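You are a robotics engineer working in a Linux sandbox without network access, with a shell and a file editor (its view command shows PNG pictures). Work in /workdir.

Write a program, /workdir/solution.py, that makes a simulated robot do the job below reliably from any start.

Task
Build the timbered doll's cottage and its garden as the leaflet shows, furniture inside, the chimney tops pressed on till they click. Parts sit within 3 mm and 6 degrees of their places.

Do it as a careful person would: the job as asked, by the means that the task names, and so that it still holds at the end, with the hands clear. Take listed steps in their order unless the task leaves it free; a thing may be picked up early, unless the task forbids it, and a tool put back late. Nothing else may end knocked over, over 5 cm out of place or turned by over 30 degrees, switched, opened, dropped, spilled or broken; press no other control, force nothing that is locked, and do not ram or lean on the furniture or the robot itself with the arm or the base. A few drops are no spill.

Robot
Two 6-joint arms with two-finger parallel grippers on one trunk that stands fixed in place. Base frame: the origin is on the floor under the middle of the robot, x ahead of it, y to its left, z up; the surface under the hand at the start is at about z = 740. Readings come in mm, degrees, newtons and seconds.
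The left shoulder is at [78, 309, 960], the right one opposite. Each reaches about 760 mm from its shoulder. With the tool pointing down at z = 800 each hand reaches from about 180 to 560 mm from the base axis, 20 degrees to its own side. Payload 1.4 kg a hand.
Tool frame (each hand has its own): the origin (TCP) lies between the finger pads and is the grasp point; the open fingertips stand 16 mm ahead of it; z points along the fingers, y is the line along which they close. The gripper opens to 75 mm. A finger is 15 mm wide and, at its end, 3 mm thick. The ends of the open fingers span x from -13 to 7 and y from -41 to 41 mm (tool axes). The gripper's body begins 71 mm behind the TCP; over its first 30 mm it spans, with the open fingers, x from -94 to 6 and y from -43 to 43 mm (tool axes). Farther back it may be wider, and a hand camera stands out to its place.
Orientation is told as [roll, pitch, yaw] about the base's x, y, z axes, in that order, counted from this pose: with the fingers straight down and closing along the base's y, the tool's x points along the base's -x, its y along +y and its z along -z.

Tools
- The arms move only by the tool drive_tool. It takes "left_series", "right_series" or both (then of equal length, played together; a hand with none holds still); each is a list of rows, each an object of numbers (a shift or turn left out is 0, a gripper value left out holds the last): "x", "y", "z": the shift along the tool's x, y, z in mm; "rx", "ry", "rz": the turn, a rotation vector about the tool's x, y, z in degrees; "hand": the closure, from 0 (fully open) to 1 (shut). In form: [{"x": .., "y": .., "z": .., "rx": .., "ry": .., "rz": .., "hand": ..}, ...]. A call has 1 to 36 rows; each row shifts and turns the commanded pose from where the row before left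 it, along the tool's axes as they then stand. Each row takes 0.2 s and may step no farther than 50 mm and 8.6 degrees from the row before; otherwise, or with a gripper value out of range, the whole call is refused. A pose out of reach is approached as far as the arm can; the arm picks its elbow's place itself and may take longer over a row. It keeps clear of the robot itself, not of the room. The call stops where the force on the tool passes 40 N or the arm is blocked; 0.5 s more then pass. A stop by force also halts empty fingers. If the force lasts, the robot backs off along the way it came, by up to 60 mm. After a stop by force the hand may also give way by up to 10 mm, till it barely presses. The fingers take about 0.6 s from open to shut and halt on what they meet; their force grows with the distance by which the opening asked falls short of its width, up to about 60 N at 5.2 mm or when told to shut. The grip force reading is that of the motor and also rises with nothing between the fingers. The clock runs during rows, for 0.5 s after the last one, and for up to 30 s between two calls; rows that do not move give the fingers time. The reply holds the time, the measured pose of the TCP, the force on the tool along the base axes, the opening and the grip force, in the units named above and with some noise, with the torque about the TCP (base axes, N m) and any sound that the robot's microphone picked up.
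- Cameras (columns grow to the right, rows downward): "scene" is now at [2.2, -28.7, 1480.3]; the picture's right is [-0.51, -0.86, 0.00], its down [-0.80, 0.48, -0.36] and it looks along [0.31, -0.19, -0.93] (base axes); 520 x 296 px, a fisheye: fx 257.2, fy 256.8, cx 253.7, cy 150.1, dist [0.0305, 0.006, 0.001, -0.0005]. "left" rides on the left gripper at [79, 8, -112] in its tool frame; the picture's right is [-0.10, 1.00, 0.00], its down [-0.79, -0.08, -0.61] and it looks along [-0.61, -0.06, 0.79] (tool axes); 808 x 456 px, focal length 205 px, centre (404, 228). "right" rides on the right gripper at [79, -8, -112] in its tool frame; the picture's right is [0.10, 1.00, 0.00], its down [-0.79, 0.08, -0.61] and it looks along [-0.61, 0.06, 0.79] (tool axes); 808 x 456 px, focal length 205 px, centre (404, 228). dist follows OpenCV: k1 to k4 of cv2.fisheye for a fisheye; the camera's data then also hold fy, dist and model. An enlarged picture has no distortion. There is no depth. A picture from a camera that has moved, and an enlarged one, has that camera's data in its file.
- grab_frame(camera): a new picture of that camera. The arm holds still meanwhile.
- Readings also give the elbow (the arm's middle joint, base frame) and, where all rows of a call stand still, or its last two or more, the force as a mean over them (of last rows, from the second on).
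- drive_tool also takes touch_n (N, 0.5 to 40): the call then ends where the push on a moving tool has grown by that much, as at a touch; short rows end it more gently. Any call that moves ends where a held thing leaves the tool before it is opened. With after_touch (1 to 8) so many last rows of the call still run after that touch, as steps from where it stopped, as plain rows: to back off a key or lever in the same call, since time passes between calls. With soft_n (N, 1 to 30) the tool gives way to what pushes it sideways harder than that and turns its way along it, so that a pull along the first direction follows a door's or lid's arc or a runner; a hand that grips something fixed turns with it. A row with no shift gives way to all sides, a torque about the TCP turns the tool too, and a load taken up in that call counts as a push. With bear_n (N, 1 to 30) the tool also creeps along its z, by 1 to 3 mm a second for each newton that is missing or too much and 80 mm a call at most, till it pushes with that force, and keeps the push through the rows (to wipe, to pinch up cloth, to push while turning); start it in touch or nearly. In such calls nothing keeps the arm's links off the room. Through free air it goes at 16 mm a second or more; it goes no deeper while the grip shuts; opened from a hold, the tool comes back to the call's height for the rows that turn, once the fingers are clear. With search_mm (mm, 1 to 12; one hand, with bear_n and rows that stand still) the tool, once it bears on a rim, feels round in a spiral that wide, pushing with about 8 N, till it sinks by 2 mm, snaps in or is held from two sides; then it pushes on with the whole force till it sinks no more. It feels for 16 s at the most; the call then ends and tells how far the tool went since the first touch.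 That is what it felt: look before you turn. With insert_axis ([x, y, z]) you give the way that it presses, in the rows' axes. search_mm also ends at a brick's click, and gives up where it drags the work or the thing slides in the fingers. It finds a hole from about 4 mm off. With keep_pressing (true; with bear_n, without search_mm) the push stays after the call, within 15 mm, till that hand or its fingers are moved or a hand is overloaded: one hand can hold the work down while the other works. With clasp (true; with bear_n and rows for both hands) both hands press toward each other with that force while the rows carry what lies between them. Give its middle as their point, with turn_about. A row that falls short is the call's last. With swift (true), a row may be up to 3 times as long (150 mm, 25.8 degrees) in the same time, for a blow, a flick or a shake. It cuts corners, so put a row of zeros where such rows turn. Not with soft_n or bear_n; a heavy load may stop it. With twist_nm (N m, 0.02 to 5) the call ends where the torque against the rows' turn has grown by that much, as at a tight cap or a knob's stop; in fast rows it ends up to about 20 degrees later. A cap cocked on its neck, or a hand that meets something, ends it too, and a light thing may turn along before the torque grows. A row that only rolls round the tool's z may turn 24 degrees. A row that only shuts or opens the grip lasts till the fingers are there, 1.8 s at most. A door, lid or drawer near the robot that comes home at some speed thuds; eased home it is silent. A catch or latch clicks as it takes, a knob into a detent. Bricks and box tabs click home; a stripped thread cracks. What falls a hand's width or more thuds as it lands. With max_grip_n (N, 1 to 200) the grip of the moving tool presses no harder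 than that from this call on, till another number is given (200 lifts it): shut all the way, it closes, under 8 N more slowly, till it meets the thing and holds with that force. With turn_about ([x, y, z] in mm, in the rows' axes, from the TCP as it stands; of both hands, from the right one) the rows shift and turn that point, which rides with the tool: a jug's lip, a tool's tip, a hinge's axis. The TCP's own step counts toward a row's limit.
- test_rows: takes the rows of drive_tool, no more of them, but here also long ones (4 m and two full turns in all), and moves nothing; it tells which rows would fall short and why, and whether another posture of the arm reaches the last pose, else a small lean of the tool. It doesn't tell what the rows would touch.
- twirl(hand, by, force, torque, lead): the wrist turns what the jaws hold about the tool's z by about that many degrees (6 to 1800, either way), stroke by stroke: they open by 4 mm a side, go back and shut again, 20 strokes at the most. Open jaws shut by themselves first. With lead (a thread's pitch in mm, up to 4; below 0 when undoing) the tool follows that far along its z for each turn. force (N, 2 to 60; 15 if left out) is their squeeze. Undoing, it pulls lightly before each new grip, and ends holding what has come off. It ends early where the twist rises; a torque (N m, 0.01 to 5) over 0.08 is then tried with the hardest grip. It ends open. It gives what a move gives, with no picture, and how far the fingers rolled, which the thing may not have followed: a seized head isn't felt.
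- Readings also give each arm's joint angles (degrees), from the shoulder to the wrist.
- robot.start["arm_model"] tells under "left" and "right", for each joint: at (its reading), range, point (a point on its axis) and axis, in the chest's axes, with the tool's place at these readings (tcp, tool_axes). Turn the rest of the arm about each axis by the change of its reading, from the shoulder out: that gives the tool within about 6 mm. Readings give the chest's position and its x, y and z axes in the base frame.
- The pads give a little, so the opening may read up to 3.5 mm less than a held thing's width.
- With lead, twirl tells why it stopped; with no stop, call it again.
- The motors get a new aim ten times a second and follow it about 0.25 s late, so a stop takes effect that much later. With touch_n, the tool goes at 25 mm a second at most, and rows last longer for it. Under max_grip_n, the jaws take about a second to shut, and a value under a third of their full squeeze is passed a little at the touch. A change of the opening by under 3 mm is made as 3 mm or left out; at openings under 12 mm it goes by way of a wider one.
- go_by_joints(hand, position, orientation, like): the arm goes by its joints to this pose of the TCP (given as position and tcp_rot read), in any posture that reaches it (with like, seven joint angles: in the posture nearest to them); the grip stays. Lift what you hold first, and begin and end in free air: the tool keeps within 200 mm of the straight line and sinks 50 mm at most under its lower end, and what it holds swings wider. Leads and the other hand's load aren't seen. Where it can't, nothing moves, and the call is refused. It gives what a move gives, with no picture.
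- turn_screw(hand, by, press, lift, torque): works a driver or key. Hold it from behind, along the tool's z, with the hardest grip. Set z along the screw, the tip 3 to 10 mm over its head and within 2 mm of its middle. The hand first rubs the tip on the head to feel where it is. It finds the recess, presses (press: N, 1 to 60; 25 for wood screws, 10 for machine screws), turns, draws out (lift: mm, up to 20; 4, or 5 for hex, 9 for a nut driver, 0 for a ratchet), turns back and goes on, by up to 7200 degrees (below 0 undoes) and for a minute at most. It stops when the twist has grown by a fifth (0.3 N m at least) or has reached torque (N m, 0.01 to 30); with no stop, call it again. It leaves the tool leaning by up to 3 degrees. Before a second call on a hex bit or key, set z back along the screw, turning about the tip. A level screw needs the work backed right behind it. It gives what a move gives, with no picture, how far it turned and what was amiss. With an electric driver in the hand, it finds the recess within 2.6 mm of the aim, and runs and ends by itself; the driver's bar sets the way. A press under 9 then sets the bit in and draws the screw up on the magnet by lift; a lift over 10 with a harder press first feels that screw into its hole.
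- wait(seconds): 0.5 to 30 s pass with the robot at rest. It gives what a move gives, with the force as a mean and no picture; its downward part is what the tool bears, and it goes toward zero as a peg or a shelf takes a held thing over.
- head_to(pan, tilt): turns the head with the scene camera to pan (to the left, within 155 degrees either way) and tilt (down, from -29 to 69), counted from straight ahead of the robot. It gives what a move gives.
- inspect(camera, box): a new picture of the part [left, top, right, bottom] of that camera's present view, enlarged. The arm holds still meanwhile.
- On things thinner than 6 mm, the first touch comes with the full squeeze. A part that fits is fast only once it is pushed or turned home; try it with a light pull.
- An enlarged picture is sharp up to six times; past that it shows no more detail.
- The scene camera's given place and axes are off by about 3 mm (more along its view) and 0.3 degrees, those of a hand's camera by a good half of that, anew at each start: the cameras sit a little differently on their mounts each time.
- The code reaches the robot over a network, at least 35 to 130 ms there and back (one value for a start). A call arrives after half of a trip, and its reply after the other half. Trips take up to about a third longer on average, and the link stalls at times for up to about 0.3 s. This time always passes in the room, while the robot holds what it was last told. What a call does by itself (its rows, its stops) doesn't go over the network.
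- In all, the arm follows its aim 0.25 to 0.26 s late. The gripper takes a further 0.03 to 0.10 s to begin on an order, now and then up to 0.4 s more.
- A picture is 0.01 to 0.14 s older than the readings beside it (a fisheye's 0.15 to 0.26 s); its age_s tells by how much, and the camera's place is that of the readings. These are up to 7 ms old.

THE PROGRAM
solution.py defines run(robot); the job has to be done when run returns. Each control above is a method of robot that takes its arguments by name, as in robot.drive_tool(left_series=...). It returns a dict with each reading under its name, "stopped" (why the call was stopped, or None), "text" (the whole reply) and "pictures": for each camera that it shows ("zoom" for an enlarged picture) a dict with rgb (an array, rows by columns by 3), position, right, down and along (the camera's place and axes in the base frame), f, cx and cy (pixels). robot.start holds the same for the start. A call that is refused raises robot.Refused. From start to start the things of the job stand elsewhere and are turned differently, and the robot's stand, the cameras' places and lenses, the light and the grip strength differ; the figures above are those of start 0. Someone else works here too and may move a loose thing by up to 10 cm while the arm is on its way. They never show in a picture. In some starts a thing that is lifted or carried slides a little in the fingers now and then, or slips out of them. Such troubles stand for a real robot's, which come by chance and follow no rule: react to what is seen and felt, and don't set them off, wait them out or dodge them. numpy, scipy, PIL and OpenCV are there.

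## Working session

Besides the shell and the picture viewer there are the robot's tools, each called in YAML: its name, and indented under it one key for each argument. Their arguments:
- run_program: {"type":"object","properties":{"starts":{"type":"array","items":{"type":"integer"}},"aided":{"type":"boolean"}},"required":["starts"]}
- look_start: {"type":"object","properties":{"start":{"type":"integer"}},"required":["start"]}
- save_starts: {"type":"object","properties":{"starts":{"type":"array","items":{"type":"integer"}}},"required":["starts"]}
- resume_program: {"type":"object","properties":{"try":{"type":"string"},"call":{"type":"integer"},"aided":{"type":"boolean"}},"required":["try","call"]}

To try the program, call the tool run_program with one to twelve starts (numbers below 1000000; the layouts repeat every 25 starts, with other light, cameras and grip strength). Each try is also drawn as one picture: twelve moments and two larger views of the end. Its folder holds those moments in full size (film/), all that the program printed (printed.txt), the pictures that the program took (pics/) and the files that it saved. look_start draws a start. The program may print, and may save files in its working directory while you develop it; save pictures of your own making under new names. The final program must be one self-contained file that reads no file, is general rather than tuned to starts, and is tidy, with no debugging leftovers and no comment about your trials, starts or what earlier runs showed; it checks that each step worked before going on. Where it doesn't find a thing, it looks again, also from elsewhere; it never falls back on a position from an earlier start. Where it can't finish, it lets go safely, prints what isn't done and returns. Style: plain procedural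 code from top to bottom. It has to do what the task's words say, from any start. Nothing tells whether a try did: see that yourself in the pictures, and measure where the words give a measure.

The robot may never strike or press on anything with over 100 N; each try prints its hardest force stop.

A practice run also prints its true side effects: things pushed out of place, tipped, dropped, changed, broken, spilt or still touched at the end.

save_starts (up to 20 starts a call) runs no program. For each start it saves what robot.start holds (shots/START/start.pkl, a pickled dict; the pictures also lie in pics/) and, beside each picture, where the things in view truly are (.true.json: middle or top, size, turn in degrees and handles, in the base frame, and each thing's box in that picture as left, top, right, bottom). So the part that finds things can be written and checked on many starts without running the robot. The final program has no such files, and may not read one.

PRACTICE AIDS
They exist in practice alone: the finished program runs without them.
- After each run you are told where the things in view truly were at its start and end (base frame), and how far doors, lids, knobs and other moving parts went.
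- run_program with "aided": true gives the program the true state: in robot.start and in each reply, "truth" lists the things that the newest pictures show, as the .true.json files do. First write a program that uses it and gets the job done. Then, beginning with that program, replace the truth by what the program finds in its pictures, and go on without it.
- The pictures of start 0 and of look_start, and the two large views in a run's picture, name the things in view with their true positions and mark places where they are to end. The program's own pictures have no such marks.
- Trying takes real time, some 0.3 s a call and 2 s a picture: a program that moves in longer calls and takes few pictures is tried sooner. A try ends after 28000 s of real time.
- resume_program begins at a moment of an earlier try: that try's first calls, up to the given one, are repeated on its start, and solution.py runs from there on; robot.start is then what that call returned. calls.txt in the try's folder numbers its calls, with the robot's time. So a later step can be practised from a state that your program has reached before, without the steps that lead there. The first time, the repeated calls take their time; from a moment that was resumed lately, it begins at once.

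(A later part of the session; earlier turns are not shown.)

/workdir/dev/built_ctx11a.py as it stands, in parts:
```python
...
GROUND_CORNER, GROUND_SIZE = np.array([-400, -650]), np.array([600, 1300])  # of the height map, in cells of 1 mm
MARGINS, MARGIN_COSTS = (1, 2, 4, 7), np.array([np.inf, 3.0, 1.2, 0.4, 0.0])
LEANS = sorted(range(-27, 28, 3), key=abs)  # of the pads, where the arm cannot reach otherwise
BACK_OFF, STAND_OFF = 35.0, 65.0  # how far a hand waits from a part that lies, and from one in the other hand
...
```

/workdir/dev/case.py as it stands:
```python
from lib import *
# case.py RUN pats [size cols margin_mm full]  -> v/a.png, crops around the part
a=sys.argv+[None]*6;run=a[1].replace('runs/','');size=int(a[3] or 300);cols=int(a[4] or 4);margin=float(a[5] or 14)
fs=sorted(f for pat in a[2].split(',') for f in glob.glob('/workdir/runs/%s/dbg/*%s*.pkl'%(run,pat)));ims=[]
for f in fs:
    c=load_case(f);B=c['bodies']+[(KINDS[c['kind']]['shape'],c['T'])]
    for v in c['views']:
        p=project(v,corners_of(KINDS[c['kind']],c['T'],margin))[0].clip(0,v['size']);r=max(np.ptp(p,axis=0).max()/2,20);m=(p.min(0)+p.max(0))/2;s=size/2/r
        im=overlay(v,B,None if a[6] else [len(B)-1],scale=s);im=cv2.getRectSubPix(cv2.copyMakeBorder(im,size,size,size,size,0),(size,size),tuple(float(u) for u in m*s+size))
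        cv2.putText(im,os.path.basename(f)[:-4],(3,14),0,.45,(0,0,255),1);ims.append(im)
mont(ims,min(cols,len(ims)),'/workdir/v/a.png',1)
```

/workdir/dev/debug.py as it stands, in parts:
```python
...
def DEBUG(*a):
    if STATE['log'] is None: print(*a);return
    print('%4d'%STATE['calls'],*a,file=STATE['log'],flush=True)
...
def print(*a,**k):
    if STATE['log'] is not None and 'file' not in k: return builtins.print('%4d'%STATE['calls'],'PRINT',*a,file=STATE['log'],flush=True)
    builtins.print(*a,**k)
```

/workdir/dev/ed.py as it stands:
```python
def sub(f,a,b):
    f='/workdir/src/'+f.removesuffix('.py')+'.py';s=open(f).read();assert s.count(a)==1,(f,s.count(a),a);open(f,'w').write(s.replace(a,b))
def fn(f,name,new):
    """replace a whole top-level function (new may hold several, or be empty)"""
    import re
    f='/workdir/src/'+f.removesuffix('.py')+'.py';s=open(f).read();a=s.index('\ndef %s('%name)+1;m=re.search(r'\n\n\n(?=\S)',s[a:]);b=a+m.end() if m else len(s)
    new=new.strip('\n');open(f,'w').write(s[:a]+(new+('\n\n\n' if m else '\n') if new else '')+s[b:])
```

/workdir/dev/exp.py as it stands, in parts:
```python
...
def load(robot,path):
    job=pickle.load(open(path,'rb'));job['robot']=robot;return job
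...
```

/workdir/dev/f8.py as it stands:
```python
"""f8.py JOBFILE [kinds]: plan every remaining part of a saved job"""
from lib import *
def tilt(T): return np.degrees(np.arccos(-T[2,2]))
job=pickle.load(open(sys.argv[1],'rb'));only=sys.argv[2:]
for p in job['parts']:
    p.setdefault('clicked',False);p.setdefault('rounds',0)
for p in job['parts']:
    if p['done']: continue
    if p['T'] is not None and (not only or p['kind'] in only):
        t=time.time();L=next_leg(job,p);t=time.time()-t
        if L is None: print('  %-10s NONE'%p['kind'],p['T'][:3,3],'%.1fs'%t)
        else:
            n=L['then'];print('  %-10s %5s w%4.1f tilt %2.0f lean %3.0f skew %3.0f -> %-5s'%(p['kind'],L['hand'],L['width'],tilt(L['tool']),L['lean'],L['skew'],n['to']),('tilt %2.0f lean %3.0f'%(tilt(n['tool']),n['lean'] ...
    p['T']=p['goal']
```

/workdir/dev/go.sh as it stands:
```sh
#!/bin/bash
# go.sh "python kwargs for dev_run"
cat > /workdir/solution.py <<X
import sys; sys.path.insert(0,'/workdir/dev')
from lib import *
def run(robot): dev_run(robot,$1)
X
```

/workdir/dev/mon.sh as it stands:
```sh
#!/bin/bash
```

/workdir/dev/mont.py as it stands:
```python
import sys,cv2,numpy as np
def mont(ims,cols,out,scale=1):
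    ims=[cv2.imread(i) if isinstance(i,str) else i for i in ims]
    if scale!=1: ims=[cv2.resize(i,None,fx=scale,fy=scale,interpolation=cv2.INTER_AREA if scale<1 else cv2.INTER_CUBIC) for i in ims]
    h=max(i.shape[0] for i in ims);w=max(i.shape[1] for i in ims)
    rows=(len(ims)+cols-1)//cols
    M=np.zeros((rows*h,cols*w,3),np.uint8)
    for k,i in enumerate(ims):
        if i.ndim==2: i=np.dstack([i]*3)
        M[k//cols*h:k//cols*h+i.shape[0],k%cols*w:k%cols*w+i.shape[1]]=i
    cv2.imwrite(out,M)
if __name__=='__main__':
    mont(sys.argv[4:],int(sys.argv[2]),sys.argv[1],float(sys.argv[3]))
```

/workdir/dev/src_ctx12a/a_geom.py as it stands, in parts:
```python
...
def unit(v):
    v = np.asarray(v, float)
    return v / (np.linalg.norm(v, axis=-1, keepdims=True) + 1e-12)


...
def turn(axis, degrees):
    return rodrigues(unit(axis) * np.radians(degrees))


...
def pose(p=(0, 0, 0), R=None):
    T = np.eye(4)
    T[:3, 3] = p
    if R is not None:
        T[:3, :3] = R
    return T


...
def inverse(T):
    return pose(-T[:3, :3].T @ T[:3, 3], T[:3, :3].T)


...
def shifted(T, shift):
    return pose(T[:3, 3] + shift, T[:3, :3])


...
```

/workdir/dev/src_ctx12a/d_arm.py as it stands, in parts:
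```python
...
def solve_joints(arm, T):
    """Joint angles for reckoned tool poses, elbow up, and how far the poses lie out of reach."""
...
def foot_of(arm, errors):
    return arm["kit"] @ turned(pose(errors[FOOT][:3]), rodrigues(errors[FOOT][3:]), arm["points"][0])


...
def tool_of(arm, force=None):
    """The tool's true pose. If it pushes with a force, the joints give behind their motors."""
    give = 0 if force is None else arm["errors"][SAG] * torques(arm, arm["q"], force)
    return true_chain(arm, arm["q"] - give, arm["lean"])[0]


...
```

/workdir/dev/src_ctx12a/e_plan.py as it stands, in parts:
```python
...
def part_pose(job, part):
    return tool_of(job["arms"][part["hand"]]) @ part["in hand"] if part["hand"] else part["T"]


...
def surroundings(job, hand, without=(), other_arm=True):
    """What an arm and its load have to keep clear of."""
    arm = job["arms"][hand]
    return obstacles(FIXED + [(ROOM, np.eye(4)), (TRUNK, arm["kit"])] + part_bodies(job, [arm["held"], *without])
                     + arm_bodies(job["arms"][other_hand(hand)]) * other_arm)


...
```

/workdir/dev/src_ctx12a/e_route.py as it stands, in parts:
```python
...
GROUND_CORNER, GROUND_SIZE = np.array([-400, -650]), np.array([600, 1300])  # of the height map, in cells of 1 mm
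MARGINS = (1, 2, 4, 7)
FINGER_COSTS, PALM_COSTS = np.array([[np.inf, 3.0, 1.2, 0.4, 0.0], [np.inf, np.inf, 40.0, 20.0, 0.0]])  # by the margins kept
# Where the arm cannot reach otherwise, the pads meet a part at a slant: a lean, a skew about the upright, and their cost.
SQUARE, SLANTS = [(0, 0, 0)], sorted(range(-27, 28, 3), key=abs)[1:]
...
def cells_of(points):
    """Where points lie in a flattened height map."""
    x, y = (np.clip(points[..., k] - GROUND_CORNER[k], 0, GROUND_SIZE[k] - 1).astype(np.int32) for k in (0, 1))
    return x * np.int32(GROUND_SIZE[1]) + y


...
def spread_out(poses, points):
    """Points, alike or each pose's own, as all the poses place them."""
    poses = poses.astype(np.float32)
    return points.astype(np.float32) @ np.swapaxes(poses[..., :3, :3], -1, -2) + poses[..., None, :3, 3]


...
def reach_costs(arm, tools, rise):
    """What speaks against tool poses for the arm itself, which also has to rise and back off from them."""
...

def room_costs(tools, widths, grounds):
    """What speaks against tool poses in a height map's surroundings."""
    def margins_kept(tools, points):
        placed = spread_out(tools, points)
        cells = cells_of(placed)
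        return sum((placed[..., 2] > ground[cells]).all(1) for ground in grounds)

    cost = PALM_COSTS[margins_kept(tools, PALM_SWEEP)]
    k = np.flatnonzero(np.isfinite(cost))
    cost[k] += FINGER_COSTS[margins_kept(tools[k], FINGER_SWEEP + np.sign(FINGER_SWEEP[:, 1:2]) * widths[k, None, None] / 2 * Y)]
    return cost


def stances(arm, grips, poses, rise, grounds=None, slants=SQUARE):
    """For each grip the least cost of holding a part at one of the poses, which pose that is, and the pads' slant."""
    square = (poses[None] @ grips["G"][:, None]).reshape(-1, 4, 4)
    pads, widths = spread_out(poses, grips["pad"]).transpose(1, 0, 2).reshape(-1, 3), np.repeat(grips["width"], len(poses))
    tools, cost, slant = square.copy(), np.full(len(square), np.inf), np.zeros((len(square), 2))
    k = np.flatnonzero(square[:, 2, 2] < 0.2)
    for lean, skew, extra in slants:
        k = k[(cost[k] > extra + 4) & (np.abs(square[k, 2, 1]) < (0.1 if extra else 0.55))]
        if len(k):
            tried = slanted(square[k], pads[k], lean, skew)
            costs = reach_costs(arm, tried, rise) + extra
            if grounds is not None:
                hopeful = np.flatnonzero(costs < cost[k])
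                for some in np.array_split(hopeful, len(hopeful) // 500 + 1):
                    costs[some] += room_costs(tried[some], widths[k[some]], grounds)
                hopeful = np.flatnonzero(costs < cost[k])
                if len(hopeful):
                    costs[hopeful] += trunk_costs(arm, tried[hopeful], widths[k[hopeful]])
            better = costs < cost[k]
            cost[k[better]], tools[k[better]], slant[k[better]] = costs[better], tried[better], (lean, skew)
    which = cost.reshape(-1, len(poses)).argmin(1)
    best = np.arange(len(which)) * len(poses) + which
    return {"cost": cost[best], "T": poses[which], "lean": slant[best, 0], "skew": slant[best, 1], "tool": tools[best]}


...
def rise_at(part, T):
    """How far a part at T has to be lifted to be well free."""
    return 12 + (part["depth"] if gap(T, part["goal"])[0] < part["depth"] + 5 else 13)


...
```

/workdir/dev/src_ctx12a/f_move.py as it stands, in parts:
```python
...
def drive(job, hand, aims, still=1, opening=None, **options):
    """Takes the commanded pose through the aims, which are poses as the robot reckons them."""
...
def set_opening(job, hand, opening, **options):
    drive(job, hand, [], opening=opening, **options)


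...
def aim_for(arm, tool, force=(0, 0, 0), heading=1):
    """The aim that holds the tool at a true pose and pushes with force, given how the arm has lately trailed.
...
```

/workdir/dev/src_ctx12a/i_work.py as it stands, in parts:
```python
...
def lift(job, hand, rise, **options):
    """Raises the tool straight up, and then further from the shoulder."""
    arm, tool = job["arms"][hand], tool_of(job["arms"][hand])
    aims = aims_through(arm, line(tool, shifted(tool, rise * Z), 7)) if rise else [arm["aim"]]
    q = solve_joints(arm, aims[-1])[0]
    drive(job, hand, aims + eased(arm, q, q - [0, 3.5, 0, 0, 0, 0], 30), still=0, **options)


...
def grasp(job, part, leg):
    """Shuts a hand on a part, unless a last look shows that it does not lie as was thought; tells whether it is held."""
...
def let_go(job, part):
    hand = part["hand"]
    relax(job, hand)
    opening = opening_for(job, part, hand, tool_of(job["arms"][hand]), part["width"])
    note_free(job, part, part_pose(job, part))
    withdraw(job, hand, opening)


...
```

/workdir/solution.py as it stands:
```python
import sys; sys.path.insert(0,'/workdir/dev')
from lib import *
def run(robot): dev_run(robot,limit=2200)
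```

```bash
cd /workdir && sed -n 1,131p src/d_arm.py; ls runs/052_start25/*.pkl runs/052_start27/*.pkl | head -30 | tr '\n' ' '
```

```text
# ---------------------------------------------------------------------------
# Arms: kinematics, and learning how the true hand differs from its readings
# ---------------------------------------------------------------------------

HANDS = ("left", "right")
JOINTS = [0, 1, 3, 4, 5, 6]
STRAIGHT_ELBOW = 38.0  # nearer to straight, the arm no longer follows its commands well
# Unknowns of an arm: shift and tilt of its foot, and per joint its offset, sag and backlash,
# and the shift and turn of its camera on the mount.
FOOT, OFFSET, SAG, BACKLASH, MOUNT = (slice(k, k + 6) for k in range(0, 30, 6))
ARM_GUESS = np.r_[[0] * 12, 0, 0.04, 0.03, 0.35, 0.7, 0, 0.15, 0.04, 0.02, 0, 0.05, 0.04, [0] * 6]
ARM_DOUBT = np.r_[[12.0] * 3, [0.012] * 3, [2.0] * 6, 0.01, 0.03, 0.04, 0.15, 0.25, 0.01,
                  0.06, 0.03, 0.03, 0.03, 0.05, 0.05, [1.7] * 3, [0.003] * 3]
MODEL_NOISE = spread(0.3, 0.07)


def read_pose(reply, hand):
    R = Rotation.from_euler("xyz", reply[hand + "_tcp_rot"], degrees=True).as_matrix()
    return pose(reply[hand + "_position"], R @ DOWN)


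def make_arm(start, hand):
    model = start["arm_model"][hand]
    chest = np.array([0.0, 0.0, np.round(start["chest position"][2])])
    u, _, vt = np.linalg.svd(np.array(model["tool_axes"]).T)
    arm = {"hand": hand, "at": np.array(model["at"])[JOINTS], "range": np.array(model["range"])[JOINTS],
           "points": np.array(model["point"])[JOINTS] + chest, "axes": unit(np.array(model["axis"])[JOINTS]),
           "tool": pose(model["tcp"] + chest, u @ vt)}
    arm.update(q=arm["at"].copy(), aim=arm["tool"], lean=np.zeros(6), kit=np.eye(4), held=None,
               width=start[hand + "_gripper_width"], errors=ARM_GUESS.copy(), doubt=np.diag(ARM_DOUBT ** 2),
               mount=inverse(arm["tool"]) @ camera_pose(start["pictures"][hand]), bias=np.zeros(6), looked=np.zeros(6),
               lens=dict(make_view(start["pictures"][hand], None, []), image=None))
    square = np.array([0, 0, 90, 90, 90, 0.0])
    arm["tool"], arm["points"], arm["axes"] = chain(arm, square)
    arm["at"] = square
    return arm


def chain(arm, q):
    """The tool's pose and the joints' points and axes at the angles q, as the robot reckons them."""
    R, t = np.eye(3), np.zeros(3)
    points, axes = np.zeros((6, 3)), np.zeros((6, 3))
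    for i, angle in enumerate(np.radians(q - arm["at"])):
        points[i], axes[i] = R @ arm["points"][i] + t, R @ arm["axes"][i]
        R = R @ rodrigues(arm["axes"][i] * angle)
        t = points[i] - R @ arm["points"][i]
    return pose(t, R) @ arm["tool"], points, axes


def reckoned(arm, q):
    """The tool's poses at many sets of angles, as the robot reckons them."""
    T = np.eye(4)
    for point, axis, angles in zip(arm["points"], arm["axes"], np.radians(q - arm["at"]).T):
        joint = np.tile(np.eye(4), (len(q), 1, 1))
        joint[:, :3, :3] = Rotation.from_rotvec(np.outer(angles, axis)).as_matrix()
        T = T @ pose(point) @ joint @ pose(-point)
    return T @ arm["tool"]


def jacobian(point, points, axes):
    """The twist at a point per degree of each joint."""
    return np.radians(np.vstack([np.cross(axes, point - points).T, axes.T]))


def solve_joints(arm, T):
    """Joint angles for reckoned tool poses, elbow up, and how far the poses lie out of reach."""
    P, A = arm["points"], arm["axes"]
    whole = T @ inverse(arm["tool"])
    R = whole[..., :3, :3]
    wrist = R @ [P[5, 0], P[5, 1], P[4, 2]] + whole[..., :3, 3] - P[0]
    azimuth = np.arctan2(wrist[..., 1], wrist[..., 0])
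    c, s = np.cos(azimuth)[..., None], np.sin(azimuth)[..., None]
    radial, across = c * R[..., 0, :] + s * R[..., 1, :], c * R[..., 1, :] - s * R[..., 0, :]
    pitch, swing = np.arctan2(radial[..., 2], R[..., 2, 2]), -np.arcsin(np.clip(across[..., 2], -1, 1))
    roll = np.arctan2(across[..., 0], across[..., 1])
    drop = P[3, 2] - P[4, 2]
    out = np.hypot(wrist[..., 0], wrist[..., 1]) + P[0, 0] + drop * np.sin(pitch) - P[1, 0]
    up = wrist[..., 2] + P[0, 2] + drop * np.cos(pitch) - P[1, 2]
    upper, fore = np.linalg.norm(P[2] - P[1]), np.linalg.norm(P[3] - P[2])
    span = np.hypot(out, up)
    bend = np.arccos(np.clip((span ** 2 - upper ** 2 - fore ** 2) / (2 * upper * fore), -1, 1))
    shoulder = np.arctan2(out, up) - np.arctan2(fore * np.sin(bend), upper + fore * np.cos(bend))
    elbow = bend - np.arctan2(P[3, 0] - P[2, 0], P[3, 2] - P[2, 2])
    change = [azimuth * A[0, 2], shoulder, elbow, pitch - shoulder - elbow, swing * A[4, 0], roll * A[5, 2]]
    return arm["at"] + np.degrees(np.stack(change, -1)), span - upper - fore


def foot_of(arm, errors):
    return arm["kit"] @ turned(pose(errors[FOOT][:3]), rodrigues(errors[FOOT][3:]), arm["points"][0])


def true_chain(arm, q, lean, errors=None):
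    """The tool's true pose in the kit's frame, with the joints' points, axes and loads."""
    errors = arm["errors"] if errors is None else errors
    T, P, A = chain(arm, q)
    weights = ((1, 12, P[1:3].mean(0)), (2, 10, P[2:4].mean(0)), (3, 6, P[4]), (5, 8, P[5] + 40 * T[:3, 2]))
    load = sum(newtons / 1000 * (np.cross(centre - P, -Z) * A).sum(1) * (np.arange(6) <= link)
               for link, newtons, centre in weights)
    T, P, A = chain(arm, q + errors[OFFSET] + errors[SAG] * load - errors[BACKLASH] * lean)
    foot = foot_of(arm, errors)
    return foot @ T, apply(foot, P), A @ foot[:3, :3].T, load


def mount_of(arm, errors=None):
    return nudged(arm["mount"], (arm["errors"] if errors is None else errors)[MOUNT])


def camera_model(arm, q, errors):
    """The hand camera's true pose, and its derivative by the arm's unknowns."""
    T, P, A, load = true_chain(arm, q, arm["lean"], errors)
    camera = T @ mount_of(arm, errors)
    J = jacobian(camera[:3, 3], P, A)
    K, R, O = arm["kit"][:3, :3], T[:3, :3], np.zeros((3, 3))
    foot = np.block([[K, np.cross(K.T, camera[:3, 3] - P[0]).T], [O, K]])
    return camera, np.hstack([foot, J, J * load, -J * arm["lean"], np.block([[R, O], [O, R]])])


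def learn_arm(arm, camera, cov, trusted):
    """A Kalman step: the camera was seen to be there. A surprise from a trusted view shakes the belief in the foot."""
    q, errors = arm["q"], arm["errors"]
    expected, H = camera_model(arm, q, errors)
    miss = twist_between(expected, camera)
    if trusted and miss @ np.linalg.solve(H @ arm["doubt"] @ H.T + cov, miss) > 25:
        arm["doubt"][:3, :3] += np.outer(miss[:3], miss[:3])
    for _ in range(3):
        expected, H = camera_model(arm, q, errors)
        gain = arm["doubt"] @ H.T @ np.linalg.inv(H @ arm["doubt"] @ H.T + cov)
        errors = arm["errors"] + gain @ (twist_between(expected, camera) + H @ (errors - arm["errors"]))
    arm["errors"], arm["doubt"] = errors, arm["doubt"] - gain @ H @ arm["doubt"]


runs/052_start25/job118.pkl runs/052_start25/job1248.pkl runs/052_start25/job187.pkl runs/052_start25/job203.pkl runs/052_start25/job232.pkl runs/052_start25/job253.pkl runs/052_start25/job286.pkl runs/052_start25/job296.pkl runs/052_start25/job45.pkl runs/052_start25/job628.pkl runs/052_start25/job76.pkl runs/052_start25/job92.pkl runs/052_start25/job939.pkl runs/052_start27/job100.pkl runs/052_start27/job1013.pkl runs/052_start27/job118.pkl runs/052_start27/job1391.pkl runs/052_start27/job191.pkl runs/052_start27/job210.pkl runs/052_start27/job237.pkl runs/052_start27/job258.pkl runs/052_start27/job293.pkl runs/052_start27/job302.pkl runs/052_start27/job46.pkl runs/052_start27/job679.pkl 
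```

```bash
cd /workdir && cat > dev/t.py <<'E'
from lib import *
for f in ('runs/052_start25/job253.pkl','runs/052_start27/job258.pkl','runs/040_start12/job103.pkl'):
  job=pickle.load(open(f,'rb'));arm=job['arms']['left'];print(f,arm['range'].T,arm['errors'][OFFSET],arm['errors'][FOOT][:3])
  for y,z,sgn in ((175,60,1),(230,60,1),(290,60,1),(175,60,-1),(230,60,-1),(290,60,-1)):
    row=[]
    for t in range(40,95,10):
        best=None
        for flip in (0,180):
            T=pose((33.6,y,z),turn(X,-sgn*t)@turn(Z,90)@DOWN@turn(Z,flip))
            q,beyond=solve_joints(arm,inverse(foot_of(arm,arm['errors']))@T[None]);q=(q-arm['errors'][OFFSET])[0]
            if arm['range'][5,0]<q[5]<arm['range'][5,1]: row.append('%d%s: e%s j4 %.0f j5 %.0f j6 %.0f'%(t,'f'*(flip>0),'%.0f'%q[2] if beyond[0]<0 else '-%.0fmm'%beyond[0],q[3],q[4],q[5]))
    print(y,sgn,' | '.join(r for r in row if int(r[:2])>=60))
E
python3 dev/t.py
```

```text
runs/052_start25/job253.pkl [[-148.  -88.    2.  -88.    2. -118.]
 [ 173.  118.  175.   88.  178.  118.]] [ 0.57  0.47  0.24 -2.33  1.9   0.18] [-11.72  -0.61   5.9 ]
175 1 60: e-33mm j4 69 j5 28 j6 97 | 60f: e-29mm j4 69 j5 29 j6 -74 | 70: e-33mm j4 63 j5 18 j6 99 | 70f: e-22mm j4 64 j5 19 j6 -73 | 80: e-27mm j4 51 j5 9 j6 107 | 80f: e-10mm j4 53 j5 9 j6 -65 | 90f: e47 j4 -40 j5 2 j6 -1
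230 1 60: e-44mm j4 78 j5 28 j6 86 | 60f: e-36mm j4 79 j5 28 j6 -85 | 70: e-51mm j4 79 j5 18 j6 83 | 70f: e-37mm j4 79 j5 18 j6 -88 | 80: e-64mm j4 82 j5 9 j6 77 | 80f: e-45mm j4 83 j5 8 j6 -95 | 90: e-141mm j4 147 j5 -0 j6 5
290 1 60: e-62mm j4 88 j5 29 j6 75 | 60f: e-49mm j4 89 j5 28 j6 -97 | 70: e-76mm j4 93 j5 20 j6 67 | 70f: e-60mm j4 94 j5 19 j6 -105 | 80: e-101mm j4 107 j5 11 j6 51 | 90: e-147mm j4 149 j5 6 j6 2
175 -1 60f: e-199mm j4 117 j5 134 j6 -39 | 70f: e-217mm j4 127 j5 140 j6 -29 | 80f: e-234mm j4 139 j5 143 j6 -16 | 90f: e-247mm j4 153 j5 145 j6 -1
230 -1 60f: e-168mm j4 114 j5 137 j6 -43 | 70f: e-187mm j4 124 j5 143 j6 -32 | 80f: e-205mm j4 137 j5 147 j6 -18 | 90f: e-220mm j4 152 j5 149 j6 -1
290 -1 60f: e-137mm j4 109 j5 140 j6 -49 | 70f: e-156mm j4 119 j5 147 j6 -38 | 80f: e-176mm j4 133 j5 152 j6 -22 | 90f: e-194mm j4 152 j5 154 j6 -1
runs/052_start27/job258.pkl [[-148.  -88.    2.  -88.    2. -118.]
 [ 173.  118.  175.   88.  178.  118.]] [-0.3   0.33  0.19  1.18 -0.62  1.84] [3.03 1.32 2.23]
175 1 60: e-19mm j4 65 j5 31 j6 97 | 60f: e-16mm j4 65 j5 31 j6 -75 | 70: e-18mm j4 59 j5 21 j6 99 | 70f: e-8mm j4 59 j5 21 j6 -73 | 80: e-10mm j4 44 j5 11 j6 109 | 80f: e31 j4 37 j5 12 j6 -64 | 90f: e55 j4 -52 j5 5 j6 1
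230 1 60: e-31mm j4 74 j5 31 j6 85 | 60f: e-22mm j4 75 j5 31 j6 -86 | 70: e-37mm j4 74 j5 21 j6 83 | 70f: e-23mm j4 75 j5 20 j6 -89 | 80: e-48mm j4 77 j5 11 j6 77 | 80f: e-29mm j4 77 j5 11 j6 -94 | 90: e-131mm j4 152 j5 2 j6 -6
290 1 60: e-48mm j4 85 j5 31 j6 73 | 60f: e-36mm j4 85 j5 31 j6 -98 | 70: e-62mm j4 90 j5 22 j6 66 | 70f: e-46mm j4 91 j5 21 j6 -106 | 80: e-87mm j4 103 j5 13 j6 49 | 90: e-134mm j4 148 j5 8 j6 -2
175 -1 60f: e-191mm j4 114 j5 136 j6 -40 | 70f: e-209mm j4 124 j5 141 j6 -30 | 80f: e-225mm j4 136 j5 145 j6 -18 | 90f: e-237mm j4 149 j5 147 j6 -3
230 -1 60f: e-159mm j4 111 j5 139 j6 -44 | 70f: e-178mm j4 121 j5 145 j6 -33 | 80f: e-195mm j4 133 j5 149 j6 -20 | 90f: e-210mm j4 149 j5 151 j6 -3
290 -1 60f: e-127mm j4 107 j5 142 j6 -50 | 70f: e-146mm j4 117 j5 148 j6 -39 | 80f: e-166mm j4 130 j5 153 j6 -23 | 90f: e-183mm j4 148 j5 156 j6 -3
runs/040_start12/job103.pkl [[-148.  -88.    2.  -88.    2. -118.]
 [ 173.  118.  175.   88.  178.  118.]] [-0.36 -0.22  1.26 -0.34 -1.21 -0.95] [1.78 5.83 4.43]
175 1 60: e-47mm j4 84 j5 32 j6 79 | 60f: e-34mm j4 84 j5 31 j6 -92 | 70: e-59mm j4 88 j5 22 j6 72 | 70f: e-43mm j4 88 j5 21 j6 -100 | 80: e-83mm j4 100 j5 13 j6 57 | 80f: e-65mm j4 102 j5 12 j6 -117 | 90: e-137mm j4 150 j5 7 j6 0
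230 1 60: e-66mm j4 92 j5 33 j6 69 | 60f: e-51mm j4 93 j5 32 j6 -103 | 70: e-83mm j4 99 j5 24 j6 59 | 70f: e-66mm j4 102 j5 23 j6 -114 | 80: e-110mm j4 116 j5 17 j6 40 | 90: e-145mm j4 149 j5 13 j6 1
290 1 60: e-91mm j4 100 j5 35 j6 59 | 60f: e-72mm j4 102 j5 34 j6 -114 | 70: e-110mm j4 109 j5 28 j6 48 | 80: e-134mm j4 125 j5 22 j6 30 | 90: e-159mm j4 150 j5 18 j6 1
175 -1 60f: e-136mm j4 109 j5 142 j6 -46 | 70f: e-156mm j4 119 j5 148 j6 -35 | 80f: e-175mm j4 133 j5 153 j6 -19 | 90f: e-192mm j4 150 j5 155 j6 -0
230 -1 60f: e-109mm j4 104 j5 145 j6 -52 | 70f: e-128mm j4 114 j5 152 j6 -41 | 80f: e-151mm j4 129 j5 157 j6 -24 | 90f: e-171mm j4 149 j5 160 j6 -0
290 -1 60: e-65mm j4 99 j5 149 j6 113 | 60f: e-82mm j4 97 j5 147 j6 -60 | 70f: e-101mm j4 106 j5 155 j6 -49 | 80f: e-126mm j4 122 j5 162 j6 -31 | 90f: e-153mm j4 148 j5 166 j6 -0
```

```bash
cd /workdir && for s in 26 29 31 36 38 39 41 43 44; do echo S$s; grep -A12 " take .*" runs/052_start$s/log.txt | grep " take \|grip \|tightened" | awk '/ take /{p=($0 !~ /lean -?0 skew -?0 /) || ($0 ~ /then goal tilt [0-9]+ lean -?[1-9]/)} p{print}' | cut -c1-150; done; for s in 3 5 7 8 9 10 17; do echo S$s;  grep " take \|grip \|tightened" runs/050_start$s/log.txt| awk '/ take /{p=($0 !~ /lean -?0 total/) || ($0 ~ /then goal tilt [0-9]+ lean -?[1-9]/)} p{print}' | cut -c1-150; done
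```

```text
S26
 225 long wall take left w4.0 tilt 20 lean 0 skew 0 total 8.2 at [ 34. 232.   0.] then goal tilt 23 lean 12 cost 6.6 sunk 8
 235    grip 3.1 4.0 53.1
 926 pot take right w15.0 tilt 18 lean 0 skew 9 total 25.2 at [-269.  -45.   -4.] then table tilt 36 lean 0 cost 0.9 sunk None
S29
S31
S36
S38
S39
 989 tree take right w32.2 tilt 26 lean 0 skew -18 total 13.0 at [-138. -214.    3.] then goal tilt 50 lean 0 cost 1.4 sunk 11.6
 998    grip 29.7 32.2 17.0
1000    tightened 29.4 58.1
S41
 260 long wall take left w4.0 tilt 30 lean 0 skew 6 total 11.8 at [ 34. 232.   0.] then goal tilt 31 lean -9 cost 6.6 sunk 8
 271    grip 4.0 4.0 21.3
 273    tightened 3.0 54.4
S43
 204 long wall take left w4.0 tilt 60 lean 0 skew 0 total 15.4 at [ 34. 232.   0.] then goal tilt 61 lean 15 cost 11.1 sunk 8
 216    grip 3.0 4.0 54.1
S44
 220 long wall take left w4.0 tilt 30 lean 0 skew 6 total 14.6 at [ 34. 232.   0.] then goal tilt 33 lean -15 cost 8.9 sunk 8
 232    grip 4.4 4.0 21.5
 234    tightened 3.0 51.2
 488 loft take left w40.0 tilt 50 lean 0 skew -9 total 8.4 at [-223.  346.    0.] then goal tilt 50 lean 0 cost 2.5 sunk 4
 498    grip 39.3 40.0 19.5
 500    tightened 39.1 49.5
S3
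S5
S7
 267 long wall take left w4.0 tilt 33 lean -15 total 29.8 at [ 34. 232.   0.] then hand 
 278    grip 4.3 4.0 9.8
 290 long wall take left w4.0 tilt 42 lean 15 total 30.0 at [ 34. 231.  -0.] then hand 
 301    grip 5.2 4.0 11.4
 303    tightened 2.7 56.6
 315    grip 2.9 4.0 56.2
 346 side wall take right w4.0 tilt 41 lean -9 total 6.4 at [-70. 200.   0.] then goal tilt 40 lean 0 cost 1.1 sunk 58
 357    grip 3.2 4.0 53.2
 359    tightened 2.7 56.4
 463 door take left w4.0 tilt 50 lean 6 total 11.6 at [-18. 320.   0.] then goal tilt 51 lean 9 cost 7.3 sunk 8
 472    grip 3.5 4.0 19.7
 474    tightened 3.5 19.6
 500 window take left w4.0 tilt 50 lean 0 total 10.4 at [-70. 320.   0.] then goal tilt 51 lean 9 cost 7.6 sunk 8
 510    grip 2.9 4.0 56.5
S8
S9
 210 fireplace take left w36.0 tilt 30 lean -6 total 18.9 at [124. 304.  -0.] then hand 
 222    grip 36.7 36.0 9.2
 224    tightened 35.3 54.7
 236    grip 15.5 16.0 55.5
 264 long wall take left w4.0 tilt 30 lean 0 total 9.7 at [ 34. 232.   0.] then goal tilt 31 lean -9 cost 6.5 sunk 8
 276    grip 3.2 4.0 56.2
S10
 214 long wall take left w4.0 tilt 40 lean 0 total 15.8 at [ 34. 232.   0.] then goal tilt 44 lean 21 cost 12.5 sunk 8
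 225    grip 3.2 4.0 51.9
S17
 250 long wall take left w4.0 tilt 50 lean 0 total 11.2 at [ 34. 232.   0.] then goal tilt 51 lean 9 cost 7.5 sunk 8
 260    grip 3.1 4.0 50.9
```

```bash
cd /workdir && ls runs/052_start25/film runs/052_start25/*.* | head -40 | tr '\n' ' '; python3 -c "
from PIL import Image
im=Image.open('runs/052_start25/film.png');print(im.size)"
```

```text
runs/052_start25/calls.txt runs/052_start25/film.png runs/052_start25/job118.pkl runs/052_start25/job1248.pkl runs/052_start25/job187.pkl runs/052_start25/job203.pkl runs/052_start25/job232.pkl runs/052_start25/job253.pkl runs/052_start25/job286.pkl runs/052_start25/job296.pkl runs/052_start25/job45.pkl runs/052_start25/job628.pkl runs/052_start25/job76.pkl runs/052_start25/job92.pkl runs/052_start25/job939.pkl runs/052_start25/log.txt runs/052_start25/moves.txt runs/052_start25/printed.txt runs/052_start25/solution.py  runs/052_start25/film: 00_0s.png 01_51s.png 02_119s.png 03_198s.png 04_319s.png 05_516s.png 06_801s.png 07_993s.png 08_1227s.png 09_1512s.png 10_1965s.png 11_2331s.png (1280, 1000)
```

View /workdir/runs/052_start25/film.png

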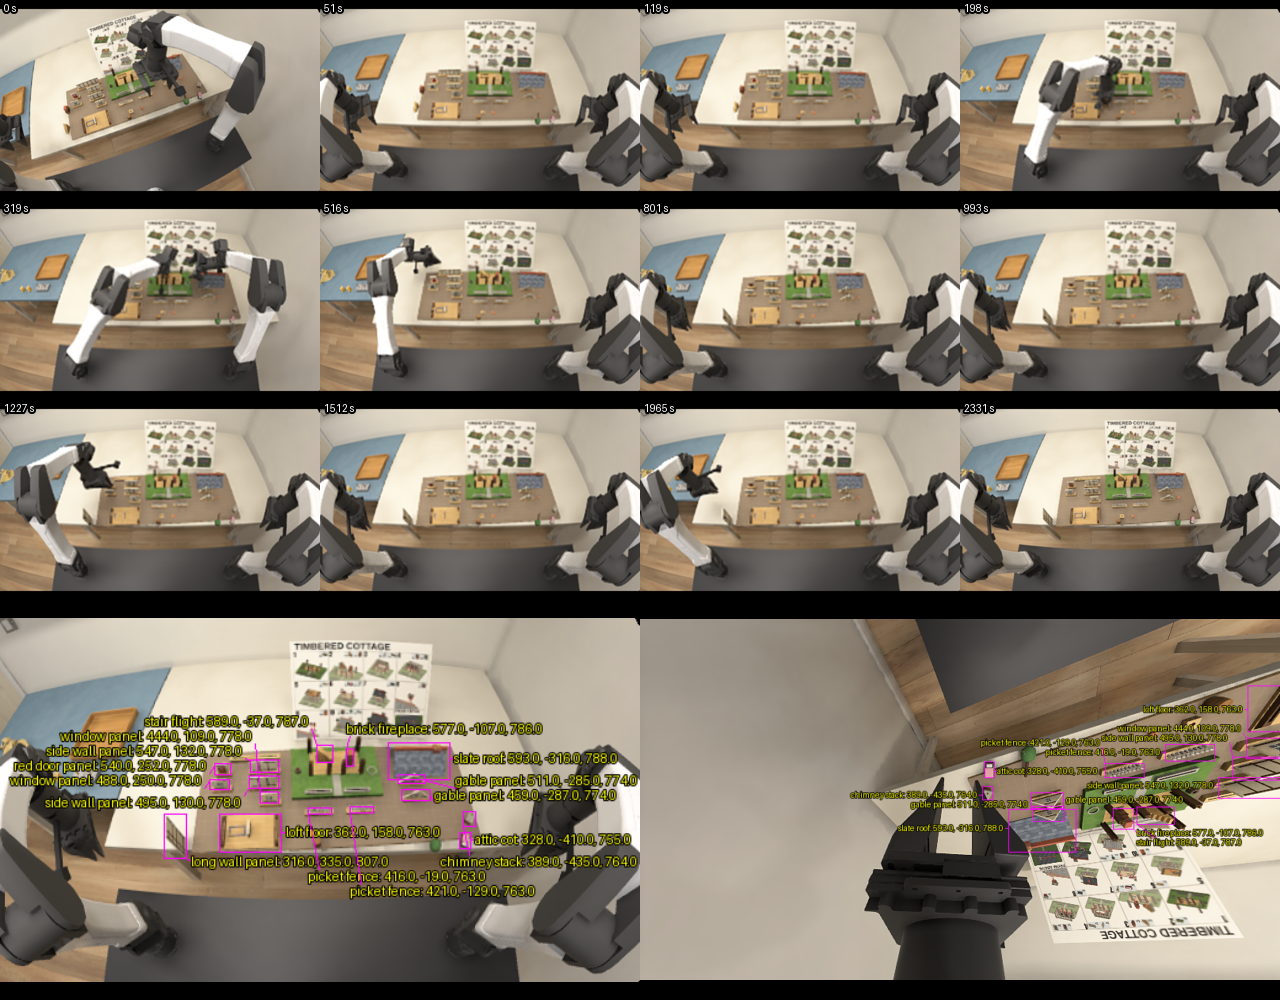

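```bash
cd /workdir && awk '$1>=105' runs/052_start37/log.txt | grep -v " q 0\.\| q -\|patch" | cut -c1-190 | head -48
```

```text
 107        1958 q 2.00 shown 0.90 found 0.67 [-219.03   67.9     2.99] [-0.98  0.16  0.11] -107
 107        2002 q 2.04 shown 0.88 found 0.77 [-218.77   58.     19.25] [ 0.86 -0.45 -0.24] 118
 107        1532 q 2.09 shown 0.65 found 0.17 [-314.58   26.57   -6.24] [-0.96  0.15  0.24] 66
 107    found tree [-218.77   58.     19.25] [ 0.86 -0.45 -0.24] 118
 107 SAVED surveyed clock 212 real 440 cpu 76
 113        4258 q 1.67 shown 1.68 found 0.96 [ 79.44 297.23   0.15] [-1.  0.  0.] -21
 113        3415 q 1.31 shown 1.88 found 0.33 [116.   305.71  -0.28] [ 1.   -0.04  0.03] 100
 113        4244 q 1.67 shown 1.68 found 0.96 [ 79.35 297.21   0.37] [-1.  0.  0.] -15
 113    examined stair 2 (np.float64(0.7527623375811079), np.float64(0.29302817566353745))
 113 stair take left w42.0 tilt 35 lean 0 skew 24 total 70.3 at [ 79. 297.   0.] then hand 
 118    last look 0.98 [-0.37 -0.11 -0.13] [-0.03  0.22  0.15]
 120    close_on [-1.2  -0.65 -5.9 ] [-0.02  0.13  0.16]
 121    close_on [-0.67 -0.7  -5.36] [-0.02  0.1   0.14]
 122    close_on [-2.02 -0.49 -5.71] [0.08 0.2  0.21]
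 123    close_on [-1.72 -0.64 -5.58] [0.06 0.62 0.11]
 131        4428 q 1.64 shown 1.81 found 0.99 [ 79.62 297.17   0.06] [-1.  0.  0.] 11
 131        3733 q 1.36 shown 1.86 found 0.54 [107.81 306.72   0.06] [ 1. -0. -0.] 163
 131        4417 q 1.64 shown 1.81 found 0.98 [ 79.55 297.18   0.2 ] [-1.  0.  0.] 12
 131    examined stair 2 (np.float64(0.5609848463491276), np.float64(0.2761458333015338))
 131 stair take left w42.0 tilt 35 lean 0 skew 24 total 71.8 at [ 80. 297.   0.] then hand 
 136    last look 0.97 [-0.29  0.25 -0.12] [-0.26  0.23  0.05]
 138    close_on [ 0.23 -0.49 -5.58] [-0.09 -0.06  0.12]
 139    close_on [-0.3   0.28 -4.79] [ 0.02 -0.18  0.22]
 140    close_on [-0.73  0.47 -5.23] [0.02 0.09 0.19]
 141    close_on [-0.79  0.45 -5.83] [-0.05  0.38  0.32]
 149        4390 q 1.64 shown 1.80 found 0.98 [ 79.6  297.18   0.08] [-1.  0.  0.] 15
 149        3710 q 1.36 shown 1.85 found 0.53 [107.8  306.68   0.08] [ 1. -0. -0.] 161
 149        4377 q 1.63 shown 1.80 found 0.98 [ 79.52 297.19   0.25] [-1.  0.  0.] 18
 149    examined stair 2 (np.float64(0.39292715122731037), np.float64(0.3701382904774715))
 149 stair take left w42.0 tilt 35 lean 0 skew 24 total 73.3 at [ 80. 297.   0.] then hand 
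 154    last look 0.93 [-0.17  0.24 -0.15] [-0.35  0.21 -0.04]
 156    close_on [-0.14 -0.   -6.26] [0.17 0.27 0.07]
 157    close_on [ 0.01  0.13 -4.48] [ 0.17 -0.37  0.07]
 158    close_on [-1.58  0.23 -6.07] [0.   0.48 0.14]
 159    close_on [-1.82  0.21 -4.61] [-0.05  0.07  0.22]
 167        4485 q 1.69 shown 1.79 found 0.98 [ 79.68 297.2    0.04] [-1.  0.  0.] 11
 167        3787 q 1.40 shown 1.84 found 0.54 [107.89 306.78   0.03] [ 1. -0. -0.] 174
 167        4480 q 1.68 shown 1.78 found 0.98 [ 79.65 297.2    0.11] [-1.  0.  0.] 16
 167    examined stair 2 (np.float64(0.3429225784059634), np.float64(0.387644848870912))
 167 stair take left w42.0 tilt 35 lean 0 skew 24 total 74.8 at [ 80. 297.   0.] then hand 
 172    last look 0.85 [ 0.73  0.12 -0.47] [-0.49  0.07 -0.24]
 174    close_on [ 0.46  0.76 -5.07] [-0.12 -0.15  0.25]
 175    close_on [-1.62  1.07 -5.72] [-0.03  0.29  0.34]
 176    close_on [-0.25  0.93 -6.41] [-0.09  0.53  0.28]
 177    close_on [-1.17  1.06 -4.14] [-0.01 -0.25  0.31]
 185        4460 q 1.65 shown 1.82 found 0.98 [ 79.58 297.18   0.08] [-1.  0.  0.] 9
 185        3764 q 1.37 shown 1.86 found 0.55 [107.77 306.72   0.08] [ 1. -0. -0.] 160
 185        4453 q 1.65 shown 1.81 found 0.98 [ 79.51 297.2    0.24] [-1.  0.  0.] 11
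```

```bash
cd /workdir && awk '$1>=114 && $1<=124' runs/052_start37/moves.txt | cut -c1-220;  awk '$1>=185' runs/052_start37/log.txt | grep " take \|grip \|NO LEG\|PRINT\|found stair" | cut -c1-160 | head -20; python3 dev/case.py 052_start37 0118_stair 400 2 14 >/dev/null 2>&1; ls runs/052_start37/film
```

```text
114 244.2 left 28 [ 62.79 291.55  74.25] q [-1.14 56.78 61.8  23.31 89.21 -1.79] dq [-0.47  0.62 -0.38 -0.92 -0.56 -0.38] lag [ 3.75  3.67 -2.04] F [-5.8 -0.6 -0.5] w 66.0
115 246.2 left 7 [ 59.86 292.82  41.75] q [-1.32 60.74 60.82 22.61 89.02 -1.77] dq [-0.29  0.36  0.6  -0.22 -0.37 -0.4 ] lag [-3.43  2.16 -6.77] F [-1.2 -0.1  2.4] w 66.0
116 LOOK left f 205 found 0.92 [-0.33 -0.33 -0.11] [0.03 0.25 0.01] sd [0.12 0.15 0.15]
117 LOOK left f 213 found 0.92 [-0.24 -0.22 -0.03] [0.02 0.2  0.01] sd [0.11 0.14 0.14]
118 LOOK left f 1227 found 0.90 [ 1.85 -0.   -0.72] [0.   0.43 0.12] sd [1.36 3.02 2.23]
119 249.9 left 7 [ 65.87 295.66  25.43] q [-1.61 64.09 57.98 22.17 88.81 -2.2 ] dq [-0.3   0.4  -0.45  0.9  -0.43 -0.16] lag [-2.52  1.97 -2.99] F [-4.6 -1.1  0.6] w 66.0
120 251.7 left 6 [ 79.47 296.17  18.76] q [-1.68 69.06 49.6  25.61 88.61 -2.13] dq [-0.19  0.67  0.75 -0.53 -0.25 -0.05] lag [ -4.1    1.17 -10.48] F [-6.3  0.6  2.5] w 66.0
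121 253.7 left 7 [ 78.95 296.22  18.22] q [-1.63 68.91 49.92 25.41 88.63 -2.11] dq [-0.19  1.02  0.82 -0.85 -0.19  0.06] lag [ -4.49   1.3  -13.96] F [-7.  -0.2  3.3] w 66.0
122 255.9 left 7 [ 80.3  296.01  18.57] q [-1.64 69.29 49.2  25.71 88.5  -2.12] dq [-0.13  0.9   1.75 -1.56  0.01  0.18] lag [ -6.06   1.1  -17.06] F [-0.8 -0.8  3.2] w 66.0
123 257.9 left 7 [ 80.   296.16  18.44] q [-1.57 68.59 50.62 24.43 88.6  -2.  ] dq [-0.14  1.69  0.91 -0.84  0.04  0.18] lag [ -7.44   1.25 -21.47] F [-7.4  0.2  4.5] w 66.0
124 258.7 left 1 [ 80.07 296.07  18.45] q [-1.56 68.59 50.62 24.42 88.6  -1.99] dq [-0.15  1.68  0.92 -0.83  0.04  0.18] lag [ -7.51   1.35 -21.48] F [-6.2  0.3  5. ] w 66.0
 185 stair take left w42.0 tilt 35 lean 0 skew 24 total 74.2 at [ 80. 297.   0.] then table tilt 35 lean 0 cost 1.3 sunk None
 196    grip 13.0 42 15.6
 204 stair take left w49.0 tilt 46 lean 12 skew 0 total 74.8 at [105. 301.   0.] then table tilt 45 lean 0 cost 40.8 sunk None
 215 stair NO LEG
 221 stair take left w49.0 tilt 46 lean 12 skew 0 total 48.7 at [104. 302.   0.] then table tilt 45 lean 0 cost 2.6 sunk None
 229    grip 0.0 49 40.8
00_0s.png
01_48s.png
02_100s.png
03_165s.png
04_273s.png
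05_422s.png
06_603s.png
07_793s.png
08_979s.png
09_1205s.png
10_1481s.png
11_1812s.png
```

```bash
cd /workdir && cat > dev/t.py <<'E'
import sys;sys.path.insert(0,'/workdir/dev')
from ed import *
sub('e_route','''MARGINS = (1, 2, 4, 7)
FINGER_COSTS, PALM_COSTS = np.array([[np.inf, 3.0, 1.2, 0.4, 0.0], [np.inf, np.inf, 40.0, 20.0, 0.0]])  # by the margins kept
''','''MARGINS, MARGIN_COSTS = (1, 2, 4, 7), np.array([np.inf, 3.0, 1.2, 0.4, 0.0])
''')
fn('e_route','room_costs','''def room_costs(tools, widths, grounds):
    """What speaks against tool poses in a height map's surroundings. The palm has to keep the widest margin."""
    def margins_kept(tools, points, grounds):
        placed = spread_out(tools, points)
        cells = cells_of(placed)
        return sum((placed[..., 2] > ground[cells]).all(1) for ground in grounds)

    cost, k = np.full(len(tools), np.inf), np.flatnonzero(margins_kept(tools, PALM_SWEEP, grounds[-1:]))
    fingers = FINGER_SWEEP + np.sign(FINGER_SWEEP[:, 1:2]) * widths[k, None, None] / 2 * Y
    cost[k] = MARGIN_COSTS[margins_kept(tools[k], fingers, grounds)]
    return cost
''')
sub('e_route','''            costs = reach_costs(arm, tried, rise) + extra
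''','''            # Skewed fingers that lie flat would squeeze a part out over their edges.
            costs = reach_costs(arm, tried, rise) + extra + (skew / 6) ** 2 * (1 / (tried[:, 2, 2] ** 2 + 0.01) - 0.99)
''')
fn('i_work','take','''def work_loose(job, hand):
    """Pulls gently at a part that slanted pads may have wedged in its slot, and sways it; tells whether it has come out."""
    arm = job["arms"][hand]
    start, risen = tool_of(arm), 0
    across = unit(start[:3, 1] * [1, 1, 0])
    for sway in (1, 1.5, 2, 2.5, 3, 3, 3.5, 3.5, 4, 4):
        forces = [2.5 * Z + sway * np.sin(angle) * across for angle in np.linspace(0, 2 * np.pi, 13)[1:]]
        drive(job, hand, [aim_for(arm, shifted(start, risen * Z), force, -1) for force in forces], still=0)
        risen = tool_of(arm)[2, 3] - start[2, 3]
        DEBUG("   swayed", sway, tool_of(arm)[:3, 3] - start[:3, 3], arm["width"])
        if risen > 14:
            return True
    return False


def take(job, part, leg):
    if not grasp(job, part, leg):
        return
    hand = leg["hand"]
    if not leg["lean"] and not leg["skew"]:
        lift(job, hand, rise_at(part, part_pose(job, part)))
    elif work_loose(job, hand):
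        lift(job, hand, rise_at(part, part_pose(job, part)) - 14)
        set_opening(job, hand, 0, max_grip_n=FIRM)
        DEBUG("   tightened", job["arms"][hand]["width"], job["reply"][hand + "_grasp_force"])
    else:
        let_go(job, part)
''')
E
python3 dev/t.py; for f in runs/052_start25/job253.pkl runs/052_start27/job258.pkl runs/050_start7/job267.pkl runs/040_start12/job103.pkl; do python3 dev/f8.py $f "long wall" "side wall" door window | cut -c1-150; done
```

```text
  long wall   left w 4.0 tilt 52 lean  18 skew   0 -> hand                   total 45.1 (2.4 -inf) 2.2s [ 34. 232.   0.] pad [ 34. 232.  55.]
  side wall  right w 4.0 tilt 50 lean   0 skew  -6 -> goal  tilt 50 lean   0 total 11.0 (1.3 2.6) 1.3s [-70. 200.   0.] pad [-70. 189.  52.]
  side wall   left w 4.0 tilt 50 lean   0 skew   3 -> goal  tilt 50 lean   0 total 8.2 (1.0 2.2) 0.4s [-18. 200.   0.] pad [-18. 202.  52.]
  door        left w 4.0 tilt 50 lean   0 skew   9 -> goal  tilt 51 lean  12 total 17.2 (0.5 8.5) 1.1s [-18. 320.   0.] pad [-18. 320.  49.]
  window      left w 4.0 tilt 50 lean   0 skew   0 -> goal  tilt 52 lean  15 total 12.5 (1.3 9.9) 1.3s [-70. 320.   0.] pad [-70. 336.  40.]
  window      left w 4.0 tilt 60 lean   0 skew   0 -> goal  tilt 60 lean   0 total 6.7 (1.4 4.0) 0.7s [-122.  182.    0.] pad [-122.  182.   55.]
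  long wall   left w 4.0 tilt 30 lean   0 skew  18 -> goal  tilt 39 lean -27 total 36.6 (3.8 17.5) 2.2s [ 34. 232.   0.] pad [ 34. 288.  35.]
  side wall  right w 4.0 tilt 50 lean   0 skew  -6 -> goal  tilt 50 lean   0 total 9.3 (1.0 2.2) 1.2s [-70. 200.   0.] pad [-70. 198.  52.]
  side wall   left w 4.0 tilt 50 lean   0 skew   0 -> goal  tilt 50 lean   0 total 4.5 (1.0 2.2) 0.4s [-18. 200.   0.] pad [-18. 202.  52.]
  door        left w 4.0 tilt 50 lean   0 skew   3 -> goal  tilt 51 lean   9 total 13.7 (0.9 7.4) 1.0s [-18. 320.   0.] pad [-18. 316.  41.]
  window      left w 4.0 tilt 50 lean   0 skew   0 -> goal  tilt 51 lean  12 total 11.1 (1.3 8.5) 1.2s [-70. 320.   0.] pad [-70. 336.  40.]
  window     right w 4.0 tilt 50 lean   0 skew   0 -> goal  tilt 50 lean   0 total 4.8 (0.9 3.0) 0.7s [-122.  182.    0.] pad [-122.  186.   52.]
  long wall   left w 4.0 tilt 30 lean   0 skew  18 -> hand                   total 34.9 (1.7 -inf) 2.1s [ 34. 232.   0.] pad [ 34. 249.  55.]
  side wall  right w 4.0 tilt 50 lean   0 skew  -3 -> goal  tilt 50 lean   0 total 7.7 (1.0 2.2) 1.4s [-70. 200.   0.] pad [-70. 198.  52.]
  side wall   left w 4.0 tilt 50 lean   0 skew   0 -> goal  tilt 50 lean   0 total 4.5 (1.0 2.2) 0.4s [-18. 200.   0.] pad [-18. 202.  52.]
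  door        left w 4.0 tilt 50 lean   0 skew   6 -> goal  tilt 51 lean   9 total 13.9 (0.5 7.4) 1.1s [-18. 320.   0.] pad [-18. 320.  49.]
  window      left w 4.0 tilt 50 lean   0 skew   0 -> goal  tilt 51 lean  12 total 11.1 (1.3 8.5) 1.3s [-70. 320.   0.] pad [-70. 336.  40.]
  window     right w 4.0 tilt 40 lean   0 skew   0 -> goal  tilt 40 lean   0 total 4.4 (0.8 3.0) 0.8s [-122.  182.    0.] pad [-122.  180.   42.]
  long wall   left w 4.0 tilt 30 lean   0 skew  24 -> goal  tilt 38 lean -24 total 31.8 (1.2 14.6) 2.3s [ 34. 232.   0.] pad [ 34. 237.  55.]
  side wall   left w 4.0 tilt 50 lean   0 skew   0 -> goal  tilt 50 lean   0 total 5.0 (1.3 2.8) 1.2s [-70. 200.   0.] pad [-70. 211.  52.]
  side wall   left w 4.0 tilt 30 lean   0 skew   3 -> goal  tilt 30 lean   0 total 5.6 (0.8 0.6) 0.5s [-18. 200.   0.] pad [-18. 200.  42.]
  door        left w 4.0 tilt 40 lean   0 skew  -9 -> goal  tilt 40 lean   0 total 9.7 (0.3 3.1) 1.0s [-18. 320.   0.] pad [-18. 320.  55.]
  window      left w 4.0 tilt 40 lean   0 skew   0 -> goal  tilt 41 lean   9 total 7.7 (0.6 6.4) 1.1s [-70. 320.   0.] pad [-70. 318.  49.]
  window      left w 4.0 tilt 30 lean   0 skew   0 -> goal  tilt 30 lean   0 total 3.3 (0.4 2.6) 0.7s [-122.  182.    0.] pad [-122.  182.   52.]
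```

```bash
cd /workdir && dev/go.sh "resume=[('052_start25',253),('052_start27',258),('050_start0',289),('050_start7',267)],stop='long wall',limit=480"
```

```text
(no output)
```

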